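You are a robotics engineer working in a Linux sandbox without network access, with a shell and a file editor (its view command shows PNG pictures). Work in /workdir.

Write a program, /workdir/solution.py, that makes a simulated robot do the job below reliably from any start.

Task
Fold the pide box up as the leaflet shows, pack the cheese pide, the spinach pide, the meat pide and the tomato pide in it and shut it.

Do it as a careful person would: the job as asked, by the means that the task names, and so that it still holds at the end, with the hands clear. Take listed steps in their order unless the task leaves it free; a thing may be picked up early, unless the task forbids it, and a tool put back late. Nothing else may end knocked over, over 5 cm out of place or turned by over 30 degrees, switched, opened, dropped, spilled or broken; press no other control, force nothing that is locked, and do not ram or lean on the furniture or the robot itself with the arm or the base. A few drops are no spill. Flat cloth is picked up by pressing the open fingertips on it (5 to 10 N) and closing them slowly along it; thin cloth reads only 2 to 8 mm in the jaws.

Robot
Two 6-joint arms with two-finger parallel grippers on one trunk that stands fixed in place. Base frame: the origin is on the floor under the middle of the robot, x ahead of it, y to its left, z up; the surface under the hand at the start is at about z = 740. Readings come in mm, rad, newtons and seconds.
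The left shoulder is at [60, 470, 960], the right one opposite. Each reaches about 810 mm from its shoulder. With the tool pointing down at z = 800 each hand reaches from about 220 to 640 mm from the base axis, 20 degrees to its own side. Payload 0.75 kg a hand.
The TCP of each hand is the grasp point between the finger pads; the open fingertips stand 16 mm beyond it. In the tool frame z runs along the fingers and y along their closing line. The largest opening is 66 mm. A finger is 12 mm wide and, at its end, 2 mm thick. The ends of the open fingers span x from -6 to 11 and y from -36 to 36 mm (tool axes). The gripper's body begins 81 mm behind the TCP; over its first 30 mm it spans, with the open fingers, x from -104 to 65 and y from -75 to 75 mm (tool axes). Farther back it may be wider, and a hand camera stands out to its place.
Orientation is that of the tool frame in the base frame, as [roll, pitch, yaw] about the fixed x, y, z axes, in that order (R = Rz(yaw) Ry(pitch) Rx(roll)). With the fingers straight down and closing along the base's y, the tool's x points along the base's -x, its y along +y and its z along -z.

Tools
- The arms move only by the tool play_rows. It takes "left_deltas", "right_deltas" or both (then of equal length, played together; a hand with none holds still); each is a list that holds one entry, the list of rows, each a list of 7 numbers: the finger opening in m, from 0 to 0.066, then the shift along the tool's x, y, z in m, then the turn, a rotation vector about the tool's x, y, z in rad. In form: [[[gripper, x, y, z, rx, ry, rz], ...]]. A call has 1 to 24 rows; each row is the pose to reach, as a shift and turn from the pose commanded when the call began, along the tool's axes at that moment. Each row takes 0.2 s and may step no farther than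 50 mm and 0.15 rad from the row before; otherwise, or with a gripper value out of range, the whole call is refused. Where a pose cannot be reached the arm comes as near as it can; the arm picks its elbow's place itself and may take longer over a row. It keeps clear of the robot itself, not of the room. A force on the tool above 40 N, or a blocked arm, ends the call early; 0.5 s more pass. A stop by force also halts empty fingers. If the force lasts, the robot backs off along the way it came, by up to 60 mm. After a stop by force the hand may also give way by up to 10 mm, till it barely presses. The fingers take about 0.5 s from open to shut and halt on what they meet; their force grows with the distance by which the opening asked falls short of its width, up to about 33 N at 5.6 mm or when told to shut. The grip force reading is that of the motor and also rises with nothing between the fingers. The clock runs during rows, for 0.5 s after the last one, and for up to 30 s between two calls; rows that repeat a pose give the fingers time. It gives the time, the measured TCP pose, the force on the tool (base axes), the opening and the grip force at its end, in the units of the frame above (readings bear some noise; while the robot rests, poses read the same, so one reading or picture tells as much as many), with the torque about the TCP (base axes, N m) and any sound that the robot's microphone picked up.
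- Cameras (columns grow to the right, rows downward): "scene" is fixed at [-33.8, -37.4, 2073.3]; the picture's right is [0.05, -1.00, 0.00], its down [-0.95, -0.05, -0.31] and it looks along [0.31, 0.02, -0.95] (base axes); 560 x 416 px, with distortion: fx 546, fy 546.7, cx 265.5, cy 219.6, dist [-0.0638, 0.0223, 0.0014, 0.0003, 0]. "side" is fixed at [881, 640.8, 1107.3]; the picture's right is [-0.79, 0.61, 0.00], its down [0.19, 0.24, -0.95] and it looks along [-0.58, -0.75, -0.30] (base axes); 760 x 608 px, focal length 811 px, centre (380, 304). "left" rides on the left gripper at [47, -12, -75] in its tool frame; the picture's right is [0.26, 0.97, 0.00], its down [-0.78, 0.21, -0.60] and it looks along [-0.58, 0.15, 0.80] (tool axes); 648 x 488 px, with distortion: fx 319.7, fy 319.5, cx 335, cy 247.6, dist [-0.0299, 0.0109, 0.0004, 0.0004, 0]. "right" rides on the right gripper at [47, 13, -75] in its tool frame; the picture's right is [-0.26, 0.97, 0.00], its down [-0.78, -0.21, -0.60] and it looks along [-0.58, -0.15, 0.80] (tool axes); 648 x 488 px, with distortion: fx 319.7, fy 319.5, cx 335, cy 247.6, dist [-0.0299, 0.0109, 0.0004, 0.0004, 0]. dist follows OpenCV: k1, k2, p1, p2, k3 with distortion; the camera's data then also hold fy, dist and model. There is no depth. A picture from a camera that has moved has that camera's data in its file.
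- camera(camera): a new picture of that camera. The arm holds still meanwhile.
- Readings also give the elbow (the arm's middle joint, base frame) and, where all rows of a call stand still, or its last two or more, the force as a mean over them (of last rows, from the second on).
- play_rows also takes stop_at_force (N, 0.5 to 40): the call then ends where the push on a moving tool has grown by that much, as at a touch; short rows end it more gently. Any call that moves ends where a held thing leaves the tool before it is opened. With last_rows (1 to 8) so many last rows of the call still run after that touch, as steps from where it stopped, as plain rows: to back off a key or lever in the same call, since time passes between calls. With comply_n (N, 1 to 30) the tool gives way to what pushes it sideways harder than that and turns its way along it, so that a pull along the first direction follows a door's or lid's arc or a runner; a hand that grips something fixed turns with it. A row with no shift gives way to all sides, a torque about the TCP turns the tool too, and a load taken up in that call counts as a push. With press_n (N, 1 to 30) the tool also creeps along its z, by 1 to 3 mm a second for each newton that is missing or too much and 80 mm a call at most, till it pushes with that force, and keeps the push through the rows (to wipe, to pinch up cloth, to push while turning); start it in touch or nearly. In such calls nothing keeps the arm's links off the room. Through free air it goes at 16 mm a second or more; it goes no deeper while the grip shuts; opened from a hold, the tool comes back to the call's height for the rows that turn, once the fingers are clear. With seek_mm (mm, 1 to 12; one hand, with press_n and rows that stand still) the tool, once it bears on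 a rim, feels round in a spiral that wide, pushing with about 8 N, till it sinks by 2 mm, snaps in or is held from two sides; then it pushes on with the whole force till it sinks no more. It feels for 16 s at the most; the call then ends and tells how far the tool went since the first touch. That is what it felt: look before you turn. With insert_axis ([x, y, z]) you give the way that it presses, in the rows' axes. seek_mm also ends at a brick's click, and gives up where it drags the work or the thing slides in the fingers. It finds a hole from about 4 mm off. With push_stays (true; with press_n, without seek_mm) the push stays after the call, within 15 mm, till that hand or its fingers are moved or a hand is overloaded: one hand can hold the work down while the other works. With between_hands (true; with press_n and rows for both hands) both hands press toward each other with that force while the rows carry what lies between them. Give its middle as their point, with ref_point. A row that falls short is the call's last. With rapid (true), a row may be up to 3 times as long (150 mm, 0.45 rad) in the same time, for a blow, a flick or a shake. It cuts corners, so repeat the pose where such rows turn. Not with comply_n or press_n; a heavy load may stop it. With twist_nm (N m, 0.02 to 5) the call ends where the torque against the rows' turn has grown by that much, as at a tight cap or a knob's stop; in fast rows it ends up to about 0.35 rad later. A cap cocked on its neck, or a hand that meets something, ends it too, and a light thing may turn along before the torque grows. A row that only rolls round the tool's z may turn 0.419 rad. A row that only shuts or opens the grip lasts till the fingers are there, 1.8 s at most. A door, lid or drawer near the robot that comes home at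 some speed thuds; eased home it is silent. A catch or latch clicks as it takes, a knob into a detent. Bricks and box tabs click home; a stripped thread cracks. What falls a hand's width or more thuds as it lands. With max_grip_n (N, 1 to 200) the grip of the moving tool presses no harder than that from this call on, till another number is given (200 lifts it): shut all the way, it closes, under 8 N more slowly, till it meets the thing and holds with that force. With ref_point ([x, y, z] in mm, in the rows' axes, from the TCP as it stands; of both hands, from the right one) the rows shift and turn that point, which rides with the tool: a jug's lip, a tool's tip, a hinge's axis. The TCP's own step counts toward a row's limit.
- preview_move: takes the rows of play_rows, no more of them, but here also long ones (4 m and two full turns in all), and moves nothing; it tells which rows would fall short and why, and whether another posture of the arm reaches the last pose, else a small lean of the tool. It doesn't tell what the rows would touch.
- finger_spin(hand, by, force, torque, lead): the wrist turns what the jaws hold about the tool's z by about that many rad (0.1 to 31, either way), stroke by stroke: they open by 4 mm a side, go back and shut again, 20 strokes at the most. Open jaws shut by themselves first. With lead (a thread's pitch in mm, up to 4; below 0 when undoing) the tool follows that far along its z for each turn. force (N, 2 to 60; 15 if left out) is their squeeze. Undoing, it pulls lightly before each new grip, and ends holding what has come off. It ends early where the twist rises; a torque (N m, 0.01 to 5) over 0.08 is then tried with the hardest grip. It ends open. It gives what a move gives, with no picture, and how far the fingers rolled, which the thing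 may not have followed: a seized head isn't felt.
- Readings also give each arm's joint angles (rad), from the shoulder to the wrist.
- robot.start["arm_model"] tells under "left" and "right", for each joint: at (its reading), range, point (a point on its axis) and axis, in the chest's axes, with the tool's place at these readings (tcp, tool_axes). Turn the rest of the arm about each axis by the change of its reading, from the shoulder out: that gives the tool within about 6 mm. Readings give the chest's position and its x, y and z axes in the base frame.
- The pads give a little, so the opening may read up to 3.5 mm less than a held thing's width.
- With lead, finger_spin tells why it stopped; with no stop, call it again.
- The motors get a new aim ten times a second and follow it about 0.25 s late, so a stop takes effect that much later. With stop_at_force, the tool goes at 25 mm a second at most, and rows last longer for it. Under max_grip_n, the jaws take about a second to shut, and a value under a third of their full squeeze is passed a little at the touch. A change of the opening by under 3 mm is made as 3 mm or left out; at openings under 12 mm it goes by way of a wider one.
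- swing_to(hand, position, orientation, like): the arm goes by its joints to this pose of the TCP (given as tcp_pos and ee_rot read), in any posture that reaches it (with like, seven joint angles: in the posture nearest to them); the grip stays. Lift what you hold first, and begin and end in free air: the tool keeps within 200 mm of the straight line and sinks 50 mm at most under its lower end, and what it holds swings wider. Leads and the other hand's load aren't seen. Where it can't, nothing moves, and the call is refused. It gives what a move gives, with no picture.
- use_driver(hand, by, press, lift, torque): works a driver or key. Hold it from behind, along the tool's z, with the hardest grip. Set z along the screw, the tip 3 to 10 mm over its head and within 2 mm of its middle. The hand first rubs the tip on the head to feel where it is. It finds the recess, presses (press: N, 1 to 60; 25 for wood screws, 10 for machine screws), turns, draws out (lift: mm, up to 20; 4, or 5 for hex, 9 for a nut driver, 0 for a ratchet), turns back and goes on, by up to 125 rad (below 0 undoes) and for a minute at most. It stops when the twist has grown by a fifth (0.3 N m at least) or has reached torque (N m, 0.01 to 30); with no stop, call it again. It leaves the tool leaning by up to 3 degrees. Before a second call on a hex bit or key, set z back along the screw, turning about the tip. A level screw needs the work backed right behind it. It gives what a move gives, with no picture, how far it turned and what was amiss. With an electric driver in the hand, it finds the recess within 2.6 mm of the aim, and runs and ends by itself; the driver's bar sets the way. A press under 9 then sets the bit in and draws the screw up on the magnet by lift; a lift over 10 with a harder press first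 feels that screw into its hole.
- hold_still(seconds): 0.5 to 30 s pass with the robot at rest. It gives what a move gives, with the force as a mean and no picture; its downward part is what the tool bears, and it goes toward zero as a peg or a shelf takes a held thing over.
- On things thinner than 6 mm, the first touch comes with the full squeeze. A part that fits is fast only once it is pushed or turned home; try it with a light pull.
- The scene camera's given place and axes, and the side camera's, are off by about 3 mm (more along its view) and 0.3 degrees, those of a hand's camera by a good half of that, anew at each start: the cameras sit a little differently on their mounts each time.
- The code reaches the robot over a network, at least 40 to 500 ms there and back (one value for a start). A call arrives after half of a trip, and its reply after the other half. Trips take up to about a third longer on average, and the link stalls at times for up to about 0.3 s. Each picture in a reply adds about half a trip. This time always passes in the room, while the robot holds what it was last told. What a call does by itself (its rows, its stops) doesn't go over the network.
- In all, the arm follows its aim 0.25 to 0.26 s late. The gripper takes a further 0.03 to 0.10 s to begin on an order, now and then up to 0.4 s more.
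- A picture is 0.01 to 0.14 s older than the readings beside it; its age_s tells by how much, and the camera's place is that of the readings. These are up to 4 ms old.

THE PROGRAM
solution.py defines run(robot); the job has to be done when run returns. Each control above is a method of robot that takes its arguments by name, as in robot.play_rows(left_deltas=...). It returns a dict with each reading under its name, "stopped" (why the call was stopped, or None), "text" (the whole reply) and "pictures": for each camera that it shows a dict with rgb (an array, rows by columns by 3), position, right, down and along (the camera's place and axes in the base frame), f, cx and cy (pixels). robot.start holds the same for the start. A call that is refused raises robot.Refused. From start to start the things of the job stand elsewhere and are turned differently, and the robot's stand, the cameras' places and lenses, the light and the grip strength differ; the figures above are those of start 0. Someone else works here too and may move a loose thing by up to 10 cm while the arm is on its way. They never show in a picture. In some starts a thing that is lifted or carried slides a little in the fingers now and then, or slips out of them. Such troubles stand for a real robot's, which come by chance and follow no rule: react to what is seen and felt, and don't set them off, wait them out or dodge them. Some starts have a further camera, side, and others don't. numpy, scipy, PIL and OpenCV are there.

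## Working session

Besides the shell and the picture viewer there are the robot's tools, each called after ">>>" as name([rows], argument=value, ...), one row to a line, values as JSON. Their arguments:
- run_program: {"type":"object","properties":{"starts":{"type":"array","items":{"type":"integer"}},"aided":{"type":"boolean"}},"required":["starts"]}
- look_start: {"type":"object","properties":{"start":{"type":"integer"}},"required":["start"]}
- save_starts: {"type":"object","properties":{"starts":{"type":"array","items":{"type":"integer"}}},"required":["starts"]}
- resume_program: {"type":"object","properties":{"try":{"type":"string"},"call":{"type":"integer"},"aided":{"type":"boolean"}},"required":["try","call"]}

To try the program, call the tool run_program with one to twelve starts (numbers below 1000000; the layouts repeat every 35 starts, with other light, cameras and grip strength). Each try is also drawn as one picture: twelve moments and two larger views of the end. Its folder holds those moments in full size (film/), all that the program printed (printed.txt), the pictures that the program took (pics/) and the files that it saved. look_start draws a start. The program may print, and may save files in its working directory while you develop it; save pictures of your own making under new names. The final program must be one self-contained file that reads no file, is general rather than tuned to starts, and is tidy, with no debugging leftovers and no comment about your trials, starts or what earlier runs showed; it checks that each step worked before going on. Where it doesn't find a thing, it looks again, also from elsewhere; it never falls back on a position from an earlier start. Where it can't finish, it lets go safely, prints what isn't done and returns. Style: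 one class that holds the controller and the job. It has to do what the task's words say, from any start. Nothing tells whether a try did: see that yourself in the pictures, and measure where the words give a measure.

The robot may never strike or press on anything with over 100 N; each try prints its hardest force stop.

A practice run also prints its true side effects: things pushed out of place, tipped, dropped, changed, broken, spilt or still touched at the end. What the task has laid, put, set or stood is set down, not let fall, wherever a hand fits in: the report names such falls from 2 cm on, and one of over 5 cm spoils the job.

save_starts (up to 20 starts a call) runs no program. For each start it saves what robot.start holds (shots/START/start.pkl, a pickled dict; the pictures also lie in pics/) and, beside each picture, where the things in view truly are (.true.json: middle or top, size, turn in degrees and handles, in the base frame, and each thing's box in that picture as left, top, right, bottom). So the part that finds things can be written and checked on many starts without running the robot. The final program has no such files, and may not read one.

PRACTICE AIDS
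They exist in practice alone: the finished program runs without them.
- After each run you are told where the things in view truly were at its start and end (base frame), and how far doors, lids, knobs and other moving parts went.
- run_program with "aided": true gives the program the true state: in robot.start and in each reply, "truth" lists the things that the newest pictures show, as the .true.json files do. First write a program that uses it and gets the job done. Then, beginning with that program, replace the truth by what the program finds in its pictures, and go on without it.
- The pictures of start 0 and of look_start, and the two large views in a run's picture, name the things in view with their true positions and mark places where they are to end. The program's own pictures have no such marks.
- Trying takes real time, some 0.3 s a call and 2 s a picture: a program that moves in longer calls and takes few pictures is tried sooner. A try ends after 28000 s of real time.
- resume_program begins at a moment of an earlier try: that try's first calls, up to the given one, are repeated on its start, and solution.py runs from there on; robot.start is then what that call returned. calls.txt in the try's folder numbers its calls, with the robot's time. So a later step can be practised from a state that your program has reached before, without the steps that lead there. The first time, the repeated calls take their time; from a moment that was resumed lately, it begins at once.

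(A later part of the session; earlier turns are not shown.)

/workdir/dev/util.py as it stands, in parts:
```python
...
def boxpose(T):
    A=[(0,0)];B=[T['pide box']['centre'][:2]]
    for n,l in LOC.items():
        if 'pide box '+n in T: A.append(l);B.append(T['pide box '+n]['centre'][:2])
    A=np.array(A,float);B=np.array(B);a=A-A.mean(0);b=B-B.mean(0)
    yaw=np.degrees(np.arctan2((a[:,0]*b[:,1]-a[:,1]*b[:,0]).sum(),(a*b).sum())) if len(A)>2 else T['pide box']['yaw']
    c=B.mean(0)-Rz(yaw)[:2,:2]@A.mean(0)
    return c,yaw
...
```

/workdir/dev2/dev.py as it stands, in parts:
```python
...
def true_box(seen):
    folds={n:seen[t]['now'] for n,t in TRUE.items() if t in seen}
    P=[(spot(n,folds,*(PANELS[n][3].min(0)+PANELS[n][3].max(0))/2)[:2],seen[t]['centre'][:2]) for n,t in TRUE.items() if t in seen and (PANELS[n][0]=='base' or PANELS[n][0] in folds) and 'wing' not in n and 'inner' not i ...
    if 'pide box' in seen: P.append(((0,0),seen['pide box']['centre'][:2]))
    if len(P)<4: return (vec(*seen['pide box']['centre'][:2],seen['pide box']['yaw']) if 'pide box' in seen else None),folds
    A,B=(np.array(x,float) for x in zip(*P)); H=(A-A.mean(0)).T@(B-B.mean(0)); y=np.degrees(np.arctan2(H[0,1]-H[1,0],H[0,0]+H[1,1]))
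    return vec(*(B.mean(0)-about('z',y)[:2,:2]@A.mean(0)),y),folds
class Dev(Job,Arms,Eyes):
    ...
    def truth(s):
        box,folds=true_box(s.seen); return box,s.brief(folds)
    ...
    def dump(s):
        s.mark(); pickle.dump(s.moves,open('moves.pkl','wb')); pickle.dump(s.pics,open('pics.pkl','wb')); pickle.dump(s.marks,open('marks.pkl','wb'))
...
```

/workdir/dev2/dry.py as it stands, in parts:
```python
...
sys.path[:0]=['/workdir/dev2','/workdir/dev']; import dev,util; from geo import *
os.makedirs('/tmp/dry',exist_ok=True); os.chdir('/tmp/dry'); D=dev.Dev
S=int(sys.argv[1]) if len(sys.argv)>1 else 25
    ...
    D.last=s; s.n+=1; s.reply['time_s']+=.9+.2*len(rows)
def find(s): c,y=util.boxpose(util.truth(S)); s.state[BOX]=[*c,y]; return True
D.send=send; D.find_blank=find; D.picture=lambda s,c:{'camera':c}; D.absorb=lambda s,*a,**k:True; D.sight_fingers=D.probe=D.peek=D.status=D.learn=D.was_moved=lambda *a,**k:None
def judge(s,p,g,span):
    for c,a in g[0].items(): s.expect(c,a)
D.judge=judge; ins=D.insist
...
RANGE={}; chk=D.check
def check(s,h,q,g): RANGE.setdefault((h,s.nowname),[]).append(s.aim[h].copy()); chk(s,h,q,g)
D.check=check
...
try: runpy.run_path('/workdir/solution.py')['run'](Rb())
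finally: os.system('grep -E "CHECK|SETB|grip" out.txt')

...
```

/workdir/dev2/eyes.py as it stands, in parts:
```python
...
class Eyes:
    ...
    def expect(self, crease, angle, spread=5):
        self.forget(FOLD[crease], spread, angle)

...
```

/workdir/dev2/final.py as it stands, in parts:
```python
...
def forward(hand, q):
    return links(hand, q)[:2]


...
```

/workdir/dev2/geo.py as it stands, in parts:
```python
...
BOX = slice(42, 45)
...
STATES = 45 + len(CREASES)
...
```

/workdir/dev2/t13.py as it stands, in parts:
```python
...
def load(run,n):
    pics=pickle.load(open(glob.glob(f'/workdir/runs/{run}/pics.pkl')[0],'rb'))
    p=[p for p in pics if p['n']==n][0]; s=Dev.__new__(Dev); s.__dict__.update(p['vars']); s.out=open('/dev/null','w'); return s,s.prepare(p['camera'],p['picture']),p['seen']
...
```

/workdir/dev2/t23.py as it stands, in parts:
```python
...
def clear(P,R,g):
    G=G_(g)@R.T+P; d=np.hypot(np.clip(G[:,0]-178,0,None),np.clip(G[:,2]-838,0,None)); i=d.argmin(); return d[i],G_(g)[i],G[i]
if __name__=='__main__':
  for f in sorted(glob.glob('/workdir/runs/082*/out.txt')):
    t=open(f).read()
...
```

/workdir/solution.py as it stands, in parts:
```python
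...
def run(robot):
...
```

```bash
cd /workdir/dev2; sed -n 110,334p geo.py; sed -n 1,80p eyes.py
```

```text
    return vec(waist, lift, bend + crook, np.arctan2(rest[1, 2], rest[0, 2]),
               np.arccos(np.clip(rest[2, 2], -1, 1)), (np.arctan2(rest[2, 1], -rest[2, 0]) + 2.9) % (2 * np.pi) - 2.9)


def jacobian(hand, q):
    position, _, axes, places = links(hand, q)
    return np.vstack([np.cross(axes, position - places).T / 1000, axes.T])


def nudged(hand, q, position, tool):
    """The joint angles near q that give a pose near q's."""
    now, axes = forward(hand, q)
    miss = np.r_[(position - now) / 200, rotvec(tool @ axes.T)]
    slope = jacobian(hand, q) * vec(5, 5, 5, 1, 1, 1)[:, None]
    return q + np.linalg.solve(slope.T @ slope + 0.01 * np.eye(6), slope.T @ miss)


def slack(hand, q):
    """How far each joint sags, and how far it trails its command through friction."""
    _, tool, axes, (shoulder, _, elbow, wrist, *_) = links(hand, q)
    weights = ((0.2 * shoulder + 0.8 * elbow, 7.85), ((elbow + wrist) / 2, 8.83), (wrist + tool[:, 2] * 80, 8.83))
    torque = sum(np.cross(place - shoulder, -weight * UP) @ axes[1] for place, weight in weights) / 1000
    return vec(0, 2.17 * torque - 9, 0.5, 0, 1, 0) / 1000, vec(2.8, 6.9 + 1.71 * abs(torque), 7.8, 2.5, 4.7, 2.5) / 1000


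# The blank. Its frame: origin under the middle of the base, X away from the robot, Y toward the lid.

def named(side, part):
    return ('near ' if side == NEAR else 'far ') + part


def cut_blank():
    """Each panel's parent, a point on its crease, the crease's axis, and its outline when flat."""
    def whole(*half):
        return list(half) + [(-x, y) for x, y in reversed(half)]

    panels = {
        'base': (None, (0, 0), (0, 0), whole((111.5, -86.5), (111.5, 86.7))),
        'front wall': ('base', (0, -86.5), (-1, 0), whole((113.6, -134.4), (113.6, -86.5))),
        'wall top': ('front wall', (0, -134.4), (-1, 0), whole((110, -141.2), (110, -134.4))),
        'inner wall': ('wall top', (0, -141.2), (-1, 0), whole((106, -187), (109.3, -141.2))),
        'back wall': ('base', (0, 86.7), (1, 0), whole((110.3, 86.7), (110.3, 134.7))),
        'lid': ('back wall', (0, 134.7), (1, 0), whole((107, 134.7), (108.5, 297.7))),
        'flap': ('lid', (0, 297.7), (1, 0), whole((103.7, 297.7), (92.3, 337.5))),
    }
    for side in (NEAR, FAR):
        wall = named(side, 'side')
        for part, parent, point, axis, outline in (
                ('side', 'base', (111.5, 0), (0, -side), [(111.5, -83.1), (159.6, -83.1), (159.6, 83.1), (111.5, 83.1)]),
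                ('front ear', wall, (0, -83.1), (-1, 0),
                 [(115, -142.6), (146.3, -142.6), (157.7, -121.7), (157.7, -83.1), (115, -83.1)]),
                ('back ear', wall, (0, 83.3), (1, 0),
                 [(113.3, 83.3), (157.3, 83.3), (157.3, 116.7), (147, 137.3), (113.3, 137.3)]),
                ('wing', 'lid', (107, 0), (0, -side),
                 [(107, 140.7), (115, 142.7), (123.3, 148.3), (132.3, 158.3), (139.7, 170), (146, 184.3),
                  (146.3, 276.3), (107, 290.7)])):
            panels[named(side, part)] = (parent, (side * point[0], point[1]), axis,
                                         [(side * x, y) for x, y in outline[::side]])
    return {name: (parent, vec(*point, CARD / 2), vec(*axis, 0), np.array(outline, float))
            for name, (parent, point, axis, outline) in panels.items()}


PANELS = cut_blank()
CREASES = list(PANELS)[1:]


def placed(panel, folds):
    """Shift and turn that take a panel from the flat blank to where these fold angles put it."""
    parent, point, axis, _ = PANELS[panel]
    if parent is None:
        return np.zeros(3), np.eye(3)
    shift, axes = placed(parent, folds)
    fold = turn(np.radians(folds.get(panel, 0)) * axis)
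    return shift + axes @ (point - fold @ point), axes @ fold


def spot(panel, folds, x, y, above=0.0):
    """Where a point of a panel's middle plane is, or a point above its inner face."""
    shift, axes = placed(panel, folds)
    return shift + axes @ vec(x, y, CARD / 2 + above)


def extent(panel):
    """For a panel whose crease runs along X: the crease's Y, the way the panel points, and its free edge's Y."""
    crease, outline = PANELS[panel][1][1], PANELS['inner wall' if panel == 'wall top' else panel][3]
    way = int(np.sign(crease))
    return crease, way, way * np.max(way * outline[:, 1])


def hemmed(wall, hem):
    """Fold angles of the front wall and of the two creases over which its inner wall rolls."""
    top = np.interp(hem, (0, 110, 145, 180), (0, 9, 20, 63))
    return {'front wall': wall, 'wall top': top, 'inner wall': hem - top}


def bent(panel, angle):
    """Fold angles when a panel is lifted by its edge to this angle with the table."""
    if panel == 'flap':
        return {'back wall': max(0, angle - 18), panel: min(angle, 18)}
    wall = max(0, 0.85 * (angle - 15))
    return hemmed(wall, angle - wall) if panel == 'inner wall' else {panel: angle}


def sprung(peak):
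    """The angle to which a crease springs back after it has been folded so far."""
    return 0.57 * (peak - 11)


def along_outline(outline, spacing, margin):
    """Points along the sides of a chain of corners, and the direction of the side at each."""
    points, directions = [], []
    for a, b in zip(outline, outline[1:]):
        length = np.linalg.norm(b - a)
        for distance in np.arange(margin, length - margin, spacing):
            points.append(a + (b - a) * distance / length)
            directions.append((b - a) / length)
    return np.array(points), np.array(directions)


def rim_samples():
    """Points round every panel: panel number, place on the flat blank and outward direction."""
    found = []
    for number, (name, (_, _, _, outline)) in enumerate(PANELS.items()):
        points, directions = along_outline(np.vstack([outline, outline[:1]]), 4, 2.5)
        for (x, y), (dx, dy) in zip(points, directions):
            on_tab = name == 'inner wall' and dx > 0.9 and 40 < abs(x) < 83
            if not on_tab:
                found.append((number, x, y, CARD / 2, dy, -dx, 0))
    found = np.array(found)
    return found[:, 0].astype(int), found[:, 1:4], found[:, 4:]


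RIM_PANEL, RIM_POINT, RIM_OUTWARD = rim_samples()


# The cameras. A view is a camera's axes (right, down, along) and its place.

TINTS = np.arange(-0.3, 0.42, 0.01)
CARD_OVER_TABLE = 0.29


def project(picture, view, points):
    local = (points - view[1]) @ view[0]
    x, y = (local[..., i] / np.maximum(local[..., 2], 1) for i in (0, 1))
    k1, k2, p1, p2, _ = picture.get('dist', np.zeros(5))
    r2 = np.minimum(x * x + y * y, 4)
    scale = 1 + k1 * r2 + k2 * r2 * r2
    x, y = x * scale + 2 * p1 * x * y + p2 * (r2 + 2 * x * x), y * scale + p1 * (r2 + 2 * y * y) + 2 * p2 * x * y
    return np.stack([picture['f'] * x + picture['cx'], picture.get('fy', picture['f']) * y + picture['cy']], -1)


def rays(picture, view, pixels):
    lens = np.array([[picture['f'], 0, picture['cx']], [0, picture.get('fy', picture['f']), picture['cy']], [0, 0, 1]])
    flat = cv2.undistortPoints(np.reshape(pixels, (-1, 1, 2)).astype(float), lens,
                               vec(*picture.get('dist', np.zeros(5)))).reshape(-1, 2)
    return np.c_[flat, np.ones(len(flat))] @ view[0].T


def at_height(picture, view, pixels, z):
    direction = rays(picture, view, pixels)
    return view[1] + direction * ((z - view[1][2]) / np.minimum(direction[:, 2], -1e-3))[:, None]


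def told_view(picture):
    left, _, right = np.linalg.svd(np.array([picture['right'], picture['down'], picture['along']], float).T)
    return left @ right, vec(*picture['position'])


def sample(image, pixels, outside=0.0):
    return map_coordinates(image, [pixels[..., 1], pixels[..., 0]], order=1, cval=outside)


def peak_of(response, offsets):
    """For each row of responses, the offset of its strongest peak, and that peak's height."""
    top, best = response.max(1), response.argmax(1)
    near = np.abs(np.arange(response.shape[1]) - best[:, None]) < 5
    weight = np.clip(response - 0.6 * top[:, None], 0, None) * near
    return weight @ offsets / (weight.sum(1) + 1e-9), top


# What is estimated: errors of the joint readings (lasting, and of the present posture), of the cameras' mounts,
# the blank's place and turn, and its fold angles.

OFFSET = {'left': slice(0, 6), 'right': slice(6, 12)}
DRIFT = {'left': slice(12, 18), 'right': slice(18, 24)}
MOUNT = {'left': slice(24, 30), 'right': slice(30, 36), 'scene': slice(36, 42)}
BOX = slice(42, 45)
FOLD = {name: 45 + i for i, name in enumerate(CREASES)}
STATES = 45 + len(CREASES)
DRIFT_SIZE = vec(1, 2, 2, 2, 3, 2) / 1000


# The pides in the order of packing, each with the hues between which its filling's colour sets in and fades out.
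# A hue is the direction, in degrees, of (log red/green, log green/blue). Under glare it does not tell meat from tomato.

FILLINGS = {'cheese': (60, 68, 82, 88), 'spinach': (74, 86, 125, 140), 'meat': (-40, -20, 42, 49), 'tomato': (-40, -20, 42, 49)}
SATURATION, LIKENESS = (0.22, 0.32), 0.31
CRUST_HUE = 55
TABLE_COLOUR = vec(-0.1, 0.06)
FILLING_SIZE, PIDE_SIZE = vec(104, 23, 11), vec(124, 42, 22)
BOARD = 752.0

# A hand, its axes and fingertips' place in a pide's frame, and how far it is tilted along the pide and turned out of square.
Grip = namedtuple('Grip', 'hand tool tip tilt skew')


# The job. Places of the blank are x, y and turn in degrees.

ATTEMPTS = 4
BARE_TABLE = (225, 465)
WITHIN_REACH = ((500, 0), (280, 500))
WORK_MIDDLE = vec(330, -30, 8)
WORK_PLACE = {FAR: vec(308, -90, 3), NEAR: vec(345, -80, 4.5)}
REAR_WORK_PLACE = vec(332, -15, 0)
PARKED = {'left': (vec(270, 440, 1020), DOWN, 66), 'right': (vec(270, -400, 980), DOWN, 66)}
SIGN = {'left': -1, 'right': 1}
GRIPPED = 35
SURVEY = ((290, 0, 190, 15, 15, -20), (330, 30, 130, 30, 0, -60), (270, 0, 110, 5, 25, 15), (350, -10, 100, 35, -10, -30))
NIPS = ((0.6, 0), (0.1, 0), (0.6, -2.5), (1.2, 2.5))
SLOTS = {'cheese': (30, 76), 'spinach': (-10, -76), 'meat': (-5, 33), 'tomato': (-21, -21)}
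SHUT, SPRUNG_OPEN = {'back wall': 89, 'lid': 90}, {'back wall': 50, 'lid': 43}


def apart(place, other):
    return np.abs((place - other) * (1, 1, 3)).max()
from geo import *


class Eyes:
    def start_estimate(self):
        self.state, spread = np.zeros(STATES), np.full(STATES, 0.15)
        self.mount, self.seen_from = {}, {}
        self.cast = {camera: np.zeros(2) for camera in MOUNT}
        self.tints = {camera: np.zeros(len(TINTS)) for camera in MOUNT}
        for hand in HANDS:
            spread[OFFSET[hand]] = vec(30, 20, 30, 50, 60, 60) / 1000
            spread[DRIFT[hand]] = DRIFT_SIZE
            spread[MOUNT[hand]] = vec(1.7, 1.7, 1.7, 0.003, 0.003, 0.003)
            position, tool = self.read_pose(hand)
            axes, place = told_view(self.reply['pictures'][hand])
            self.mount[hand] = tool.T @ axes, tool.T @ (place - position)
            self.seen_from[hand] = self.joints(hand)
        spread[MOUNT['scene']] = vec(4, 4, 6, 0.006, 0.006, 0.006)
        self.mount['scene'] = told_view(self.reply['pictures']['scene'])
        self.doubt = np.diag(spread ** 2)

    def forget(self, part, spread, value=None):
        self.doubt[part, :] = self.doubt[:, part] = 0
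        index = np.atleast_1d(np.arange(STATES)[part])
        self.doubt[index, index] = np.square(spread)
        if value is not None:
            self.state[part] = value

    def expect(self, crease, angle, spread=5):
        self.forget(FOLD[crease], spread, angle)

    def folds(self, state=None):
        state = self.state if state is None else state
        return {name: state[i] for name, i in FOLD.items()}

    def box_frame(self, state=None):
        x, y, yaw = (self.state if state is None else state)[BOX]
        return vec(x, y, TABLE), about('z', yaw)

    def error(self, hand, state=None):
        state = self.state if state is None else state
        return state[OFFSET[hand]] + state[DRIFT[hand]]

    def on_mount(self, camera, state):
        axes, place = self.mount[camera]
        error = state[MOUNT[camera]]
        return turn(error[3:]) @ axes, place + error[:3]

    def view(self, picture, state=None):
        state, camera = self.state if state is None else state, picture['camera']
        axes, place = self.on_mount(camera, state)
        if camera == 'scene':
            return axes, place
        position, tool = forward(camera, picture['joints'] + self.error(camera, state))
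        return tool @ axes, position + tool @ place

    def prepare(self, camera, picture):
        """Adds to a picture what the estimates need: the arm's joints and how far each pixel is card-coloured."""
        picture = dict(picture, camera=camera)
        if camera in HANDS:
            axes, place = told_view(picture)
            tool = axes @ self.mount[camera][0].T
            q = picture['joints'] = nudged(camera, self.joints(camera), place - tool @ self.mount[camera][1], tool)
            keep = np.exp(-np.abs(q - self.seen_from[camera]).max() / 0.5)
            self.seen_from[camera], part = q, DRIFT[camera]
            self.state[part] *= keep
            self.doubt[part, :] *= keep
            self.doubt[:, part] *= keep
            self.doubt[part, part] += np.diag(DRIFT_SIZE ** 2) * (1.02 - keep ** 2)
        rgb = cv2.GaussianBlur(picture['rgb'].astype(np.float32), (0, 0), 0.8) + 4
        picture['warmth'], picture['yellowness'] = np.log(rgb[..., 0] / rgb[..., 1]), np.log(rgb[..., 1] / rgb[..., 2])
        picture['light'] = rgb.mean(2) * self.open_view(picture)
        return picture

    def open_view(self, picture):
        """Which pixels the robot's own stand, arms and fingers leave free."""
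        camera, view, (height, width) = picture['camera'], self.view(picture), picture['rgb'].shape[:2]
        pixels = np.stack(np.meshgrid(np.arange(1.5, width, 4), np.arange(1.5, height, 4)), -1)
        way = unit(rays(picture, view, pixels))
        walls = (STAND[:, None] - view[1]) / way
```

```bash
cd /workdir/dev2; cat > t24.py <<'E'
from dev import *
E={}
for f in sorted(glob.glob('/workdir/runs/0[6-8]*/marks.pkl')):
    try: m=pickle.load(open(f,'rb'))
    except Exception as e: continue
    k=[k for k in m if k.startswith('fold the near back') or k.startswith('fold and lock') or 'near side' in k or k=='end']
    st=m[k[-1]]['state'] if k else None
    if st is not None and len(st)==STATES: E[int(f.split('start')[1].split('/')[0])]=st[:12]
np.set_printoptions(precision=0)
for k,v in E.items(): print(k,v*1000)
A=np.array(list(E.values())); print(A.mean(0)*1000,A.std(0)*1000,sep='\n'); pickle.dump(E,open('errs.pkl','wb'))
E
python t24.py; cp whole.py ../solution.py; time python dry.py 25 r | tail -60; cat whole.py
```

```text
29 [ 13.   8.  -7.   7.  -1.  29. -46.   9. -25. 110.  14.  44.]
17 [ -7.  -0.   9.  70.  14. -22.  50.   8.  -2. -50. -90.  39.]
1 [ -2.   1.  -0.  15.   4.  -3.  -3.   2.  -1.  22. -25.  72.]
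3 [-23.   1.   8.  51.  14.  50.  14.  -3.   8. -25.  17.  -9.]
5 [-12.   6.  -3.  13. -23.  54.  -8.   4.  -6.  10.  19.  22.]
6 [ -32.   15.  -11.   86.  -31.   47.  -12.   11.  -10.   20.    9. -134.]
7 [ -9.   2.  -1.  44.   5.  -5.   0.  -3.  -0.  38. -39.  42.]
8 [-1.  4. -7. -9.  1. 15. -2.  3. -2. -9. 11. -6.]
2 [  44.    8.  -27. -101.   79.   17.   28.    5.    6.  -69.   -9.   -2.]
21 [ 30.  11. -14. -44.  29.  26. -13.   8. -11.  44. -19.  11.]
32 [ -2.  12.  -8.  -3. -18.  22. -32.  -6.   3.  71.   9.  30.]
11 [  4.   6. -11. -42. -35.  33.   0.   2.  -2. -11. -20.  10.]
12 [ 23.   6. -10. -45.   9.  47.  10.   2.  -3.  -5. -40.  -7.]
13 [ -0.  12. -15.  -2.  38.  34. -20.   1.  -2.  58.  22.  11.]
14 [ 28.   8. -16. -41.  43. -53.  -9.  -1.   1.  52. -46. -36.]
15 [ -6.   5.   2.  22.   7. -52.  28.   4.  -2. -34. -33.  20.]
9 [ 14.   6. -13. -24.  27. -26. -29.   2.  -4.  88. -18. -10.]
23 [  8.  11. -12. -13.  -3. -36. -12.   0.   2.  42. -40.  -1.]
27 [  9.   5.  -9. -30.  23.  40.  21.  -2.   8. -58. -17.   4.]
28 [ 14.   7.  -5.  -9.  31.  -4.  -4.  -2.   2.  41. -33. -10.]
31 [-20.   9. -10.  65.   3. -14.   2.   6.  -9.   5. -10. -24.]
33 [ -9.  12. -18.  15.  23.  48. -23.  -2.   3.  57.   4. -27.]
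37 [ 43. -33.  15. -95.  67.  36.  36.   6.   1. -73. -15.   3.]
39 [  0.  -4.   7.  -1.  18. -10.   9.  -3.  13.  -1. -40.  25.]
45 [ -23.    5.    7.   93.   55. -102.   17.    2.   -3.   15.   -7.   -3.]
51 [ -3.   3.  -8. -29. -31.  65. -16.   2.  -1.  13.  11.  18.]
52 [-10.   0.   8.  67.  17. -22.  49.   2.   8. -49. -93.  38.]
61 [  1.  15. -18.  -9.   7. -38.   7.   2.   2. -14. -24.  -6.]
64 [  3.  10.  -8.   6.  -1.  27. -36.   1.  -9. 111.  -0.  57.]
[  3.   5.  -6.   2.  13.   7.   0.   2.  -1.  14. -17.   6.]
[18.  9. 10. 47. 27. 39. 24.  4.  7. 49. 28. 36.]
[96 244s]    CHECK left hands 12 line [25, 34, 381, 444]
[111 291s]    CHECK left stand 9 line [25, 34, 471]
[113 297s]    CHECK left stand 10 line [25, 34, 474]
[115 309s]    CHECK left stand 8 line [25, 34, 477]
[146 390s]    CHECK left reach 0.57 line [25, 34, 525, 557]
[147 394s]    CHECK left reach 0.58 line [25, 34, 525, 559, 516]
[147 394s]    CHECK left joints [-0.68, 0.91, 0.39, 0.02, 2.1, 0.73] line [25, 34, 525, 559, 516]
[148 396s]    CHECK left reach 0.42 line [25, 34, 527, 571]
[177 482s]    grip right 20.0 0.0 113.90153102432103
[177 482s]    grip right 20.0 0.0 113.90153102432103
[178 486s]    grip right 20.0 0.0 113.90153102432103
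[179 487s]    grip right 20.0 0.0 113.90153102432103
[201 535s]    grip right 35.0 0.0 72.88327067183596
[201 535s]    grip right 35.0 0.0 72.88327067183596
[202 539s]    grip right 35.0 0.0 72.88327067183596
[203 540s]    grip right 35.0 0.0 72.88327067183596
[208 549s]    CHECK right reach 0.72 line [25, 34, 893, 807, 812]
[225 589s]    grip left 32.75 0.0 79.83042314322364
[225 589s]    grip left 32.75 0.0 79.83042314322364
[226 592s]    grip left 32.75 0.0 79.83042314322364
[227 594s]    grip left 32.75 0.0 79.83042314322364
[249 642s]    grip left 20.0 0.0 105.60550090070254
[249 642s]    grip left 20.0 0.0 105.60550090070254
[250 646s]    grip left 20.0 0.0 105.60550090070254
[251 647s]    grip left 20.0 0.0 105.60550090070254
The box is folded, packed and shut.
time 743.3999999999996 calls 286
left calibrate the hands      q2 0.16..0.42 q3 1.32..2.17 q4 -1.18..-0.07 q5 0.36..1.59 q6 -0.84..1.02
right calibrate the hands      q2 0.28..0.58 q3 1.43..1.97 q4 0.10..0.92 q5 0.32..1.39 q6 -0.79..0.98
left fold the far side and it q2 0.28..0.76 q3 1.59..2.16 q4 -1.11..-0.38 q5 0.33..0.65 q6 -0.84..0.72
right fold the far side and it q2 0.28..1.03 q3 1.04..2.24 q4 -2.07..1.12 q5 0.37..1.57 q6 -1.01..1.87
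left fold the near side and i q2 0.38..0.92 q3 1.25..1.90 q4 -0.59..-0.38 q5 0.48..0.70 q6 -0.78..-0.38
right fold the near side and i q2 0.27..0.82 q3 1.52..2.39 q4 -0.10..1.18 q5 0.45..1.60 q6 -0.63..2.25
left fold and lock the front  q2 0.22..0.97 q3 1.33..1.86 q4 -2.60..-0.31 q5 0.31..0.81 q6 -0.70..1.27
right fold and lock the front  q2 0.29..1.01 q3 0.90..2.09 q4 -0.51..1.60 q5 0.62..1.88 q6 -1.05..1.01
right fold the far back ear    q2 0.43..0.67 q3 1.53..1.70 q4 -0.05..0.00 q5 0.87..1.11 q6 0.70..0.90
left fold the far back ear    q2 0.25..0.94 q3 1.00..1.83 q4 -0.24..0.39 q5 0.74..1.35 q6 -1.93..0.47
left fold the near back ear   q2 0.42..0.69 q3 1.13..1.78 q4 -0.34..0.09 q5 0.63..1.34 q6 -2.40..0.02
left raise the lid            q2 -0.14..0.70 q3 1.06..2.38 q4 -1.24..0.47 q5 0.50..1.40 q6 -1.14..0.96
right raise the lid            q2 0.54..0.74 q3 1.48..1.53 q4 0.00..0.31 q5 0.64..1.12 q6 0.73..0.90
left fold the far wing        q2 -0.05..0.95 q3 0.29..2.05 q4 -1.07..0.90 q5 0.69..2.16 q6 -0.62..0.97
left fold the near wing       q2 -0.47..0.48 q3 1.59..2.61 q4 -1.43..0.26 q5 0.57..1.62 q6 -0.43..2.82
left fold the flap            q2 -0.43..0.64 q3 1.52..2.47 q4 -0.86..0.45 q5 0.86..1.70 q6 -1.06..0.79
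right fold the flap            q2 0.57..0.74 q3 1.49..1.53 q4 0.24..0.31 q5 0.64..0.84 q6 0.73..0.81
left pack the cheese pide     q2 -0.48..0.08 q3 1.63..2.16 q4 0.00..0.10 q5 1.46..1.54 q6 -0.73..-0.14
right pack the cheese pide     q2 -0.42..0.98 q3 0.92..2.26 q4 -0.00..0.40 q5 0.68..1.39 q6 -1.43..1.14
left pack the spinach pide    q2 -0.48..-0.48 q3 2.16..2.16 q4 0.00..0.00 q5 1.46..1.46 q6 -0.14..-0.14
right pack the spinach pide    q2 -0.42..1.15 q3 0.72..2.26 q4 -0.00..0.66 q5 0.60..1.31 q6 -1.34..1.14
left pack the meat pide       q2 -0.48..1.11 q3 0.78..2.16 q4 -0.64..0.00 q5 0.65..1.46 q6 -0.14..1.47
right pack the meat pide       q2 -0.42..0.89 q3 1.11..2.26 q4 -0.00..0.00 q5 1.01..1.31 q6 0.32..1.14
left pack the tomato pide     q2 -0.48..0.95 q3 0.85..2.16 q4 -0.41..0.00 q5 0.62..1.46 q6 -0.14..1.61
right pack the tomato pide     q2 -0.42..0.56 q3 1.27..2.26 q4 0.00..0.00 q5 1.31..1.31 q6 0.32..1.14
left shut the lid             q2 -0.48..0.55 q3 1.80..2.39 q4 -1.72..0.00 q5 0.49..1.46 q6 -0.38..1.13
right shut the lid             q2 -0.42..0.55 q3 1.37..2.26 q4 0.00..1.83 q5 0.47..1.31 q6 -1.03..1.06
import sys; sys.path.insert(0,'/workdir/dev2')
from dev import *
def run(robot):
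    a=Dev(robot)
    try: a.work()
    finally: a.dump()
real	0m11.656s
user	0m11.800s
sys	0m0.062s
```

```bash
cd /workdir/dev2; nproc; python - <<'E'
import re
s=open('dry.py').read()
s=s.replace("os.makedirs('/tmp/dry',exist_ok=True); os.chdir('/tmp/dry')","W=f'/tmp/dry{os.getpid()}'; os.makedirs(W,exist_ok=True); os.chdir(W)")
s=s.replace("def find(s): c,y=util.boxpose(util.truth(S)); s.state[BOX]=[*c,y]; return True",
"""ERR=os.environ.get('ERR'); SLOPE=float(os.environ.get('SLOPE',40))
def find(s):
    c,y=util.boxpose(util.truth(S)); s.state[BOX]=[*c,y]
    if ERR: s.state[:12]=pickle.load(open('/workdir/dev2/errs.pkl','rb'))[int(ERR)]
    return True""")
s=s.replace("for c,a in g[0].items(): s.expect(c,a)","for c,a in g[0].items(): s.expect(c,SLOPE if (c,a)==('back wall',45) else a)")
s=s.replace("def check(s,h,q,g): RANGE.setdefault((h,s.nowname),[]).append(s.aim[h].copy()); chk(s,h,q,g)",
"""from t23 import clear
import traceback
MARGIN={}
def check(s,h,q,g):
    RANGE.setdefault((h,s.nowname),[]).append(s.aim[h].copy())
    if not ERR: return chk(s,h,q,g)
    site=(s.nowname[:22],h,'>'.join(f'{f.name}:{f.lineno}' for f in traceback.extract_stack() if f.filename.endswith('job.py') and f.name not in ('work','insist','<dictcomp>'))[-60:])
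    for k,v in dict(stand=clear(*forward(h,q),g)[0],elbow=(q[2]-.62)*100,q2=(1.21-q[1])*100,q4=(3.02-abs(q[3]))*100,q5=(2.18-q[4])*100,q5lo=(q[4]-.12)*100,q6=(3.02-abs(q[5]))*100).items():
        MARGIN[site+(k,)]=min(v,MARGIN.get(site+(k,),1e9))""")
s=s.replace("finally: os.system('grep -E \"CHECK|SETB|grip\" out.txt')","finally:\n    if ERR: pickle.dump(MARGIN,open(f'/tmp/margin_{ERR}.pkl','wb'))\n    os.system('grep -E \"CHECK|SETB\" out.txt')")
open('dry.py','w').write(s)
E
cat > margins.py <<'E'
import pickle,subprocess,os,sys,glob,numpy as np
from concurrent.futures import ThreadPoolExecutor as T
E=list(pickle.load(open('errs.pkl','rb')))
if len(sys.argv)>1: E=[int(a) for a in sys.argv[1:]]
shots=[int(os.path.basename(d)) for d in glob.glob('/workdir/shots/*')]
def go(e):
    S=e if e in shots else e%35
    r=subprocess.run(['python','dry.py',str(S)],env=dict(os.environ,ERR=str(e),OMP_NUM_THREADS='1',OPENBLAS_NUM_THREADS='1',SLOPE=str(37+e%7)),capture_output=True,text=True)
    if 'packed and shut' not in r.stdout or 'SETB' in r.stdout: print(e,r.stdout[-600:],r.stderr[-600:])
    return pickle.load(open(f'/tmp/margin_{e}.pkl','rb'))
M=list(T(os.cpu_count()).map(go,E)); keys=list(dict.fromkeys(k for m in M for k in m))
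for k in keys:
    v=np.array([m.get(k,99) for m in M]); lim=10 if k[3]=='stand' else 4
    if v.min()<lim: print(k[0],k[1],k[2],k[3],'min %.0f (e%d) second %.0f med %.0f'%(v.min(),E[v.argmin()],np.sort(v)[min(1,len(v)-1)],np.median(v)),'n<=1:',(v<=1).sum())
E
ls /workdir/shots | wc -l; time python margins.py
```

```text
2
38
fold the far side and  left fold_side:355>hold:223 stand min 0 (e2) second 0 med 12 n<=1: 2
fold the far side and  left fold_side:355>hold:224 stand min 0 (e2) second 0 med 8 n<=1: 5
fold the far side and  left fold_side:369 stand min 0 (e2) second 0 med 8 n<=1: 6
fold the near side and right fold_side:357>prise:273>nip:297 stand min 0 (e29) second 4 med 11 n<=1: 1
fold the near side and right fold_side:357>prise:273>nip:299 stand min 0 (e29) second 4 med 11 n<=1: 1
fold the near side and right fold_side:357>prise:273>nip:301 stand min 1 (e29) second 5 med 11 n<=1: 1
fold the near side and right fold_side:357>prise:273>nip:303 stand min 4 (e29) second 8 med 13 n<=1: 0
fold the near side and right fold_side:357>prise:273>nip:305 stand min 2 (e29) second 7 med 12 n<=1: 0
fold the near side and right fold_side:357>prise:274 stand min 8 (e29) second 12 med 31 n<=1: 0
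fold the near side and right fold_side:358>scoop:325 stand min 0 (e29) second 4 med 21 n<=1: 1
fold the near side and right fold_side:358>scoop:326 stand min 4 (e29) second 8 med 18 n<=1: 0
fold the near side and right fold_side:358>scoop:328 stand min 3 (e29) second 7 med 15 n<=1: 0
fold the near side and right fold_side:358>scoop:330 stand min 4 (e29) second 9 med 18 n<=1: 0
fold the near side and right fold_side:364 stand min 6 (e29) second 9 med 16 n<=1: 0
fold and lock the fron left close_front:381>seat_tabs:436 stand min 0 (e2) second 0 med 14 n<=1: 5
fold and lock the fron left close_front:381>seat_tabs:437 stand min 0 (e2) second 0 med 13 n<=1: 5
fold and lock the fron left close_front:381>seat_tabs:444 stand min 0 (e2) second 0 med 13 n<=1: 5
fold the near back ear left fold_back_ear:471 stand min 0 (e2) second 0 med 4 n<=1: 5
fold the near back ear left fold_back_ear:474 stand min 0 (e37) second 2 med 12 n<=1: 1
fold the near back ear left fold_back_ear:477 stand min 0 (e37) second 0 med 8 n<=1: 2
fold the far wing left fold_wing:525>turn_wing:559>leave_lid:516 elbow min -7 (e27) second -7 med 13 n<=1: 5
fold the near wing left fold_wing:525>turn_wing:549 stand min 0 (e29) second 0 med 4 n<=1: 6
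fold the near wing left fold_wing:525>turn_wing:549 q6 min 2 (e14) second 2 med 12 n<=1: 0
fold the near wing left fold_wing:525>turn_wing:550 stand min 9 (e21) second 10 med 18 n<=1: 0
fold the near wing left fold_wing:527>press_wing:573 stand min 4 (e2) second 9 med 33 n<=1: 0
fold the near wing left fold_wing:527>press_wing:576 stand min 7 (e2) second 10 med 36 n<=1: 0
pack the cheese pide left pack:893>put:837>carry:812 elbow min -17 (e1) second -17 med 23 n<=1: 6
pack the spinach pide left pack:893>pick:806>grasp:773 q2 min 2 (e37) second 5 med 12 n<=1: 0
pack the spinach pide left pack:893>pick:806>grasp:780 q2 min 1 (e37) second 5 med 14 n<=1: 0
pack the spinach pide left pack:893>put:837>carry:812 elbow min -17 (e7) second 7 med 56 n<=1: 1
pack the spinach pide left pack:893>pick:804>swivel:788>grasp:773 q2 min 2 (e37) second 5 med 99 n<=1: 0
pack the spinach pide left pack:893>pick:804>swivel:788>grasp:780 q2 min 1 (e37) second 5 med 99 n<=1: 0
real	0m40.787s
user	1m16.645s
sys	0m1.827s
```

```bash
cd /workdir/dev2; cat > t25.py <<'E'
from dev import *
import re
for d in sorted(glob.glob('/workdir/runs/082*')):
    L=open(d+'/out.txt').read().split('\n'); on=False; row=[]
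    for l in L:
        if 'MARK raise the lid' in l: on=True
        if not on: continue
        if 'MARK' in l or 'SETBACK' in l: row.append('|'+l.split('] ')[1][5:].replace('fold the ','')[:14]+'|')
        if 'MARK fold the flap' in l or 'SETBACK' in l: break
        if ' see ' in l and '| true' in l:
            e,t=l.split('| true'); g=lambda s,k:int((re.findall(r'\b'+k+r'(-?\d+)',s) or [0])[0])
            row.append(f"{l.split()[3][0]}{'!' if 'BAD' in l else ''}{g(e,'BW')},{g(e,'LID')},f{g(e,'FLAP')}/{g(t,'BW')},{g(t,'LID')},f{g(t,'FLAP')}")
    print(d[-7:],' '.join(row))
E
python t25.py
```

```text
start23 |raise the lid | l41,0,f23/41,0,f0 l42,-3,f23/40,0,f0 s42,-5,f23/40,0,f0 |turned far win| l!42,-3,f23/40,0,f-3 l!41,-4,f23/39,0,f0 s37,-6,f23/39,0,f0 |far wing 273| l42,-10,f23/39,0,f0 |CK near wing t|
start27 |raise the lid | l!43,0,f19/41,0,f0 l43,0,f17/41,0,f0 s43,-2,f16/41,0,f0 |turned far win| l!43,-2,f17/41,0,f2 l41,-4,f16/40,0,f0 s42,-4,f16/40,0,f0 |far wing 325| l43,-6,f16/40,0,f0 l42,0,f16/42,0,f0 s43,0,f16/42,0,f0 |turned near wi| l40,3,f16/42,0,f-3 l39,2,f16/42,0,f3 s40,2,f15/42,0,f3 |near wing 345| l40,2,f3/42,0,f3 l43,3,f37/40,0,f56 s43,3,f37/40,0,f56 r43,3,f37/40,0,f56 |flap 356|
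start28 |raise the lid | l42,0,f20/41,0,f0 l43,-3,f20/41,0,f0 s43,-4,f20/41,0,f0 |turned far win| l!42,-2,f20/41,0,f0 l!42,-3,f20/41,0,f0 s41,-6,f20/41,0,f0 |far wing 239| l43,-9,f20/41,0,f0 l41,0,f20/40,0,f0 s!40,0,f20/40,0,f0 |turned near wi| l38,2,f20/40,0,f-3 l38,2,f20/40,0,f0 s38,0,f20/40,0,f0 |near wing 259| l38,0,f4/40,0,f3 l36,0,f59/38,0,f56 s34,3,f63/38,0,f56 r34,2,f63/38,0,f56 |flap 270|
start31 |raise the lid | l42,0,f17/41,0,f0 l43,-2,f17/41,0,f0 s42,-3,f17/41,0,f0 |turned far win| l!42,-2,f17/41,0,f0 l!43,-3,f17/42,0,f0 s41,-5,f17/42,0,f0 |far wing 235| l45,-9,f17/41,0,f0 l40,-4,f17/37,0,f0 s40,-4,f17/37,0,f0 |turned near wi| l40,-5,f17/37,0,f-6 l38,-2,f17/37,0,f0 s38,-2,f17/37,0,f0 |near wing 255| l38,-2,f0/37,0,f0 l34,0,f61/36,0,f56 s34,-2,f63/36,0,f56 r35,-2,f63/36,0,f56 |flap 266|
start33 |raise the lid | l42,-2,f19/41,0,f0 l43,-3,f19/41,0,f0 s42,-2,f19/41,0,f0 |turned far win| l!42,-2,f19/41,0,f-2 l!45,-6,f18/41,0,f3 s39,0,f19/41,0,f3 |far wing 244| l43,-5,f18/41,0,f0 l43,-2,f18/41,0,f0 s41,0,f19/41,0,f0 |turned near wi| l38,3,f19/41,0,f-3 l39,0,f19/40,0,f3 s39,0,f19/40,0,f3 |near wing 264| l39,0,f2/40,0,f3 l38,2,f60/40,0,f55 s38,2,f60/40,0,f55 r38,2,f60/40,0,f55 |flap 275|
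start37 
start39 |raise the lid | l43,-2,f16/41,0,f0 l44,-3,f16/41,0,f0 s44,-4,f16/41,0,f0 |turned far win| l!44,-3,f16/41,0,f-3 l!43,-4,f16/40,0,f0 s41,-4,f16/40,0,f0 |far wing 238| l44,-8,f16/40,0,f0 l45,-2,f16/42,0,f0 s45,-2,f16/42,0,f0 |turned near wi| l45,-3,f16/42,0,f-3 |CK near wing s|
start45 |raise the lid | l40,0,f23/41,0,f22 l42,0,f23/41,0,f0 s41,0,f23/41,0,f0 |turned far win| l41,0,f23/41,0,f0 l39,2,f23/41,0,f2 s37,3,f23/41,0,f2 |far wing 246| l38,2,f23/41,0,f0 l38,3,f23/39,0,f-3 s37,3,f23/39,0,f-3 |turned near wi| l36,4,f23/39,0,f-3 l37,0,f23/39,0,f3 s36,2,f23/39,0,f3 |near wing 266| l37,0,f3/39,0,f3 l36,0,f62/37,0,f56 s37,0,f61/37,0,f56 r37,0,f61/37,0,f56 |flap 277|
start51 |raise the lid | l42,0,f16/41,0,f0 l41,0,f16/41,0,f0 s41,-2,f16/41,0,f0 |turned far win| l!41,0,f16/41,0,f-3 l!41,-5,f16/42,0,f0 s37,-3,f16/42,0,f0 |far wing 246| l45,-10,f16/41,0,f0 |CK near wing t|
start52 |raise the lid | l41,0,f20/41,0,f0 l42,-4,f20/40,0,f0 s42,-6,f20/40,0,f0 |turned far win| l!41,-3,f20/40,0,f-3 l!41,-6,f20/37,0,f0 s35,-8,f20/37,0,f0 |far wing 238| l39,-9,f20/37,0,f0 |CK near wing t|
start61 |raise the lid | l!43,0,f19/41,0,f0 l43,-3,f16/41,0,f0 s43,-4,f16/41,0,f0 |turned far win| l42,-2,f15/41,0,f-3 l43,-3,f15/42,0,f0 s43,-2,f15/42,0,f0 |far wing 233| l43,-2,f15/42,0,f0 l42,0,f15/41,0,f0 s42,0,f15/41,0,f0 |turned near wi| l38,4,f14/41,0,f-3 l40,2,f14/41,0,f0 s40,0,f14/41,0,f0 |near wing 253| l40,0,f3/41,0,f3 l39,0,f61/41,0,f55 s39,0,f61/41,0,f55 r40,0,f61/41,0,f55 |flap 264|
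start64 |raise the lid | l!43,-2,f12/41,0,f0 l42,-3,f13/40,0,f0 s42,-2,f14/40,0,f0 |turned far win| l42,-2,f14/40,0,f-2 l42,0,f14/41,0,f0 s42,0,f14/41,0,f0 |far wing 239| l43,-3,f14/41,0,f0 l39,2,f14/40,0,f0 s39,2,f14/40,0,f0 |turned near wi| l38,4,f14/40,0,f-2 l38,2,f14/40,0,f0 s38,0,f14/40,0,f0 |near wing 260| l39,0,f4/40,0,f4 l36,0,f64/39,0,f56 s36,0,f65/39,0,f56 r37,0,f65/39,0,f56 |flap 271|
```

```bash
cd /workdir/dev2; cat > t26.py <<'E'
from dev import *
for d in sorted(glob.glob('/workdir/runs/082*')):
    m=pickle.load(open(d+'/marks.pkl','rb'))
    if 'prised flap' not in m: continue
    a=m['prised flap']['n']; b=m.get('fold the flap',m['end'])['n']; ev={v['n']:k for k,v in m.items()}
    row=[]
    for p in pickle.load(open(d+'/pics.pkl','rb')):
        if a<=p['n']<=min(b,a+75):
            f=true_box(p['seen'])[1]; row.append(f"{p['n']-a}{p['camera'][0]}:"+','.join('%.0f'%f[k] if k in f else '-' for k in ('back wall','lid','flap')))
    print(d[-7:],' '.join(row))
E
python t26.py
```

```text
start23 0l:0,-,20 5s:25,14,24 8s:90,-,24 11l:41,-,22 12s:41,-,22 14l:41,-,- 22l:40,-,- 23s:40,-,- 25l:40,-,-3 30l:39,-,- 31s:39,-,- 34l:39,-,- 42s:-,-1,-2 43s:-,-1,-2 45s:39,-,- 50l:39,-,- 58s:-,-1,-3 59s:-,-1,-3 61s:39,-,- 66l:39,-,- 74s:-,-1,-3 75s:-,-1,-3
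start27 0l:0,-,20 4s:25,14,24 7s:90,10,24 10l:41,-,22 11s:41,-,22 13l:41,-,- 21l:41,-,- 22s:41,-,- 24l:41,-,2 29l:40,-,- 30s:40,-,- 33l:40,-,- 41l:42,-,- 42s:42,-,- 44l:42,-,-3 49l:42,-,3 50s:42,-,3 52l:42,-,3 58l:40,-,56 59s:40,-,56 61r:40,-,56
start28 0l:0,-,20 5s:25,14,26 8s:90,-,23 11l:41,-,21 12s:41,-,21 14l:41,-,- 22l:41,-,- 23s:41,-,- 25l:41,-,1 30l:41,-,- 31s:41,-,- 34l:41,-,- 42l:40,-,- 43s:40,-,- 45l:40,-,-3 50l:40,-,- 51s:40,-,- 53l:40,-,3 59l:38,-,56 60s:38,-,56 62r:38,-,56
start31 0l:0,-,18 4s:25,14,24 7s:90,10,23 10l:41,-,21 11s:41,-,21 13l:41,-,- 21l:41,-,- 22s:41,-,- 24l:41,-,-1 29l:42,-,- 30s:42,-,- 33l:41,-,- 41l:37,-,- 42s:37,-,- 44l:37,-,-6 49l:37,-,- 50s:37,-,- 52l:37,-,-1 58l:36,-,56 59s:36,-,56 61r:36,-,56
start33 0l:0,-,20 4s:25,14,23 7s:90,-,23 10l:41,-,21 11s:41,-,21 13l:41,-,- 21l:41,-,- 22s:41,-,- 24l:41,-,-2 29l:41,-,3 30s:41,-,3 33l:41,-,- 41l:41,-,- 42s:41,-,- 44l:41,-,-3 49l:40,-,3 50s:40,-,3 52l:40,-,3 58l:40,-,55 59s:40,-,55 61r:40,-,55
start39 0l:0,-,20 5s:25,14,23 8s:90,10,23 11l:41,-,21 12s:41,-,21 14l:41,-,- 22l:41,-,- 23s:41,-,- 25l:41,-,-3 30l:40,-,- 31s:40,-,- 34l:40,-,- 42l:42,-,- 43s:42,-,- 45l:42,-,-3 53s:-,-1,-2 54s:-,-1,-2 56s:41,-,- 60l:41,-,-2 68s:-,-2,-30 69s:-,-2,-30 71s:40,-,- 75l:40,-,-30
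start45 0l:0,-,21 5s:24,14,25 8s:90,10,24 11l:41,-,22 12s:41,-,22 14l:41,-,22 22l:41,-,-0 23s:41,-,-0 25l:41,-,-0 30l:41,-,2 31s:41,-,2 34l:41,-,- 42l:39,-,-3 43s:39,-,-3 45l:39,-,-3 50l:39,-,3 51s:39,-,3 53l:39,-,3 59l:37,0,56 60s:37,0,56 62r:37,-0,56
start51 0l:0,-,17 4s:24,14,24 7s:90,10,23 10l:41,-,21 11s:41,-,21 13l:41,-,- 21l:41,-,- 22s:41,-,- 24l:41,-,-3 29l:42,-,- 30s:42,-,- 33l:41,-,- 41s:-,-1,3 42s:-,-1,3 44s:40,-,- 49l:40,-,- 58s:-,-1,3 59s:-,-1,3 61s:40,-,- 66l:40,-,- 75s:-,-1,2
start52 0l:0,-,20 5s:25,14,24 8s:90,-,24 11l:41,-,22 12s:41,-,22 14l:41,-,- 22l:40,-,- 23s:40,-,- 25l:40,-,-3 30l:37,-,- 31s:37,-,- 34l:37,-,- 42s:-,-1,-3 43s:-,-1,-3 45s:39,-,- 50l:39,-,- 58s:-,-0,-3 59s:-,-0,-3 61s:41,-,- 66l:41,-,- 75s:-,-1,-3
start61 0l:0,-,18 4s:25,14,24 7s:90,-,23 10l:41,-,21 11s:41,-,21 13l:41,-,- 21l:41,-,- 22s:41,-,- 24l:41,-,-3 29l:42,-,- 30s:42,-,- 33l:42,-,- 41l:41,-,- 42s:41,-,- 44l:41,-,-3 49l:41,-,- 50s:41,-,- 52l:41,-,3 58l:41,-,55 59s:41,-,55 61r:41,-,55
start64 0l:0,-,18 5s:24,14,24 8s:90,-,24 11l:41,-,22 12s:41,-,22 14l:41,-,- 22l:40,-,- 23s:40,-,- 25l:40,-,-2 30l:41,-,- 31s:41,-,- 35l:41,-,- 43l:40,-,- 44s:40,-,- 46l:40,-,-2 51l:40,-,- 52s:40,-,- 54l:40,-,4 60l:39,-,56 61s:39,-,56 63r:39,-,56
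```

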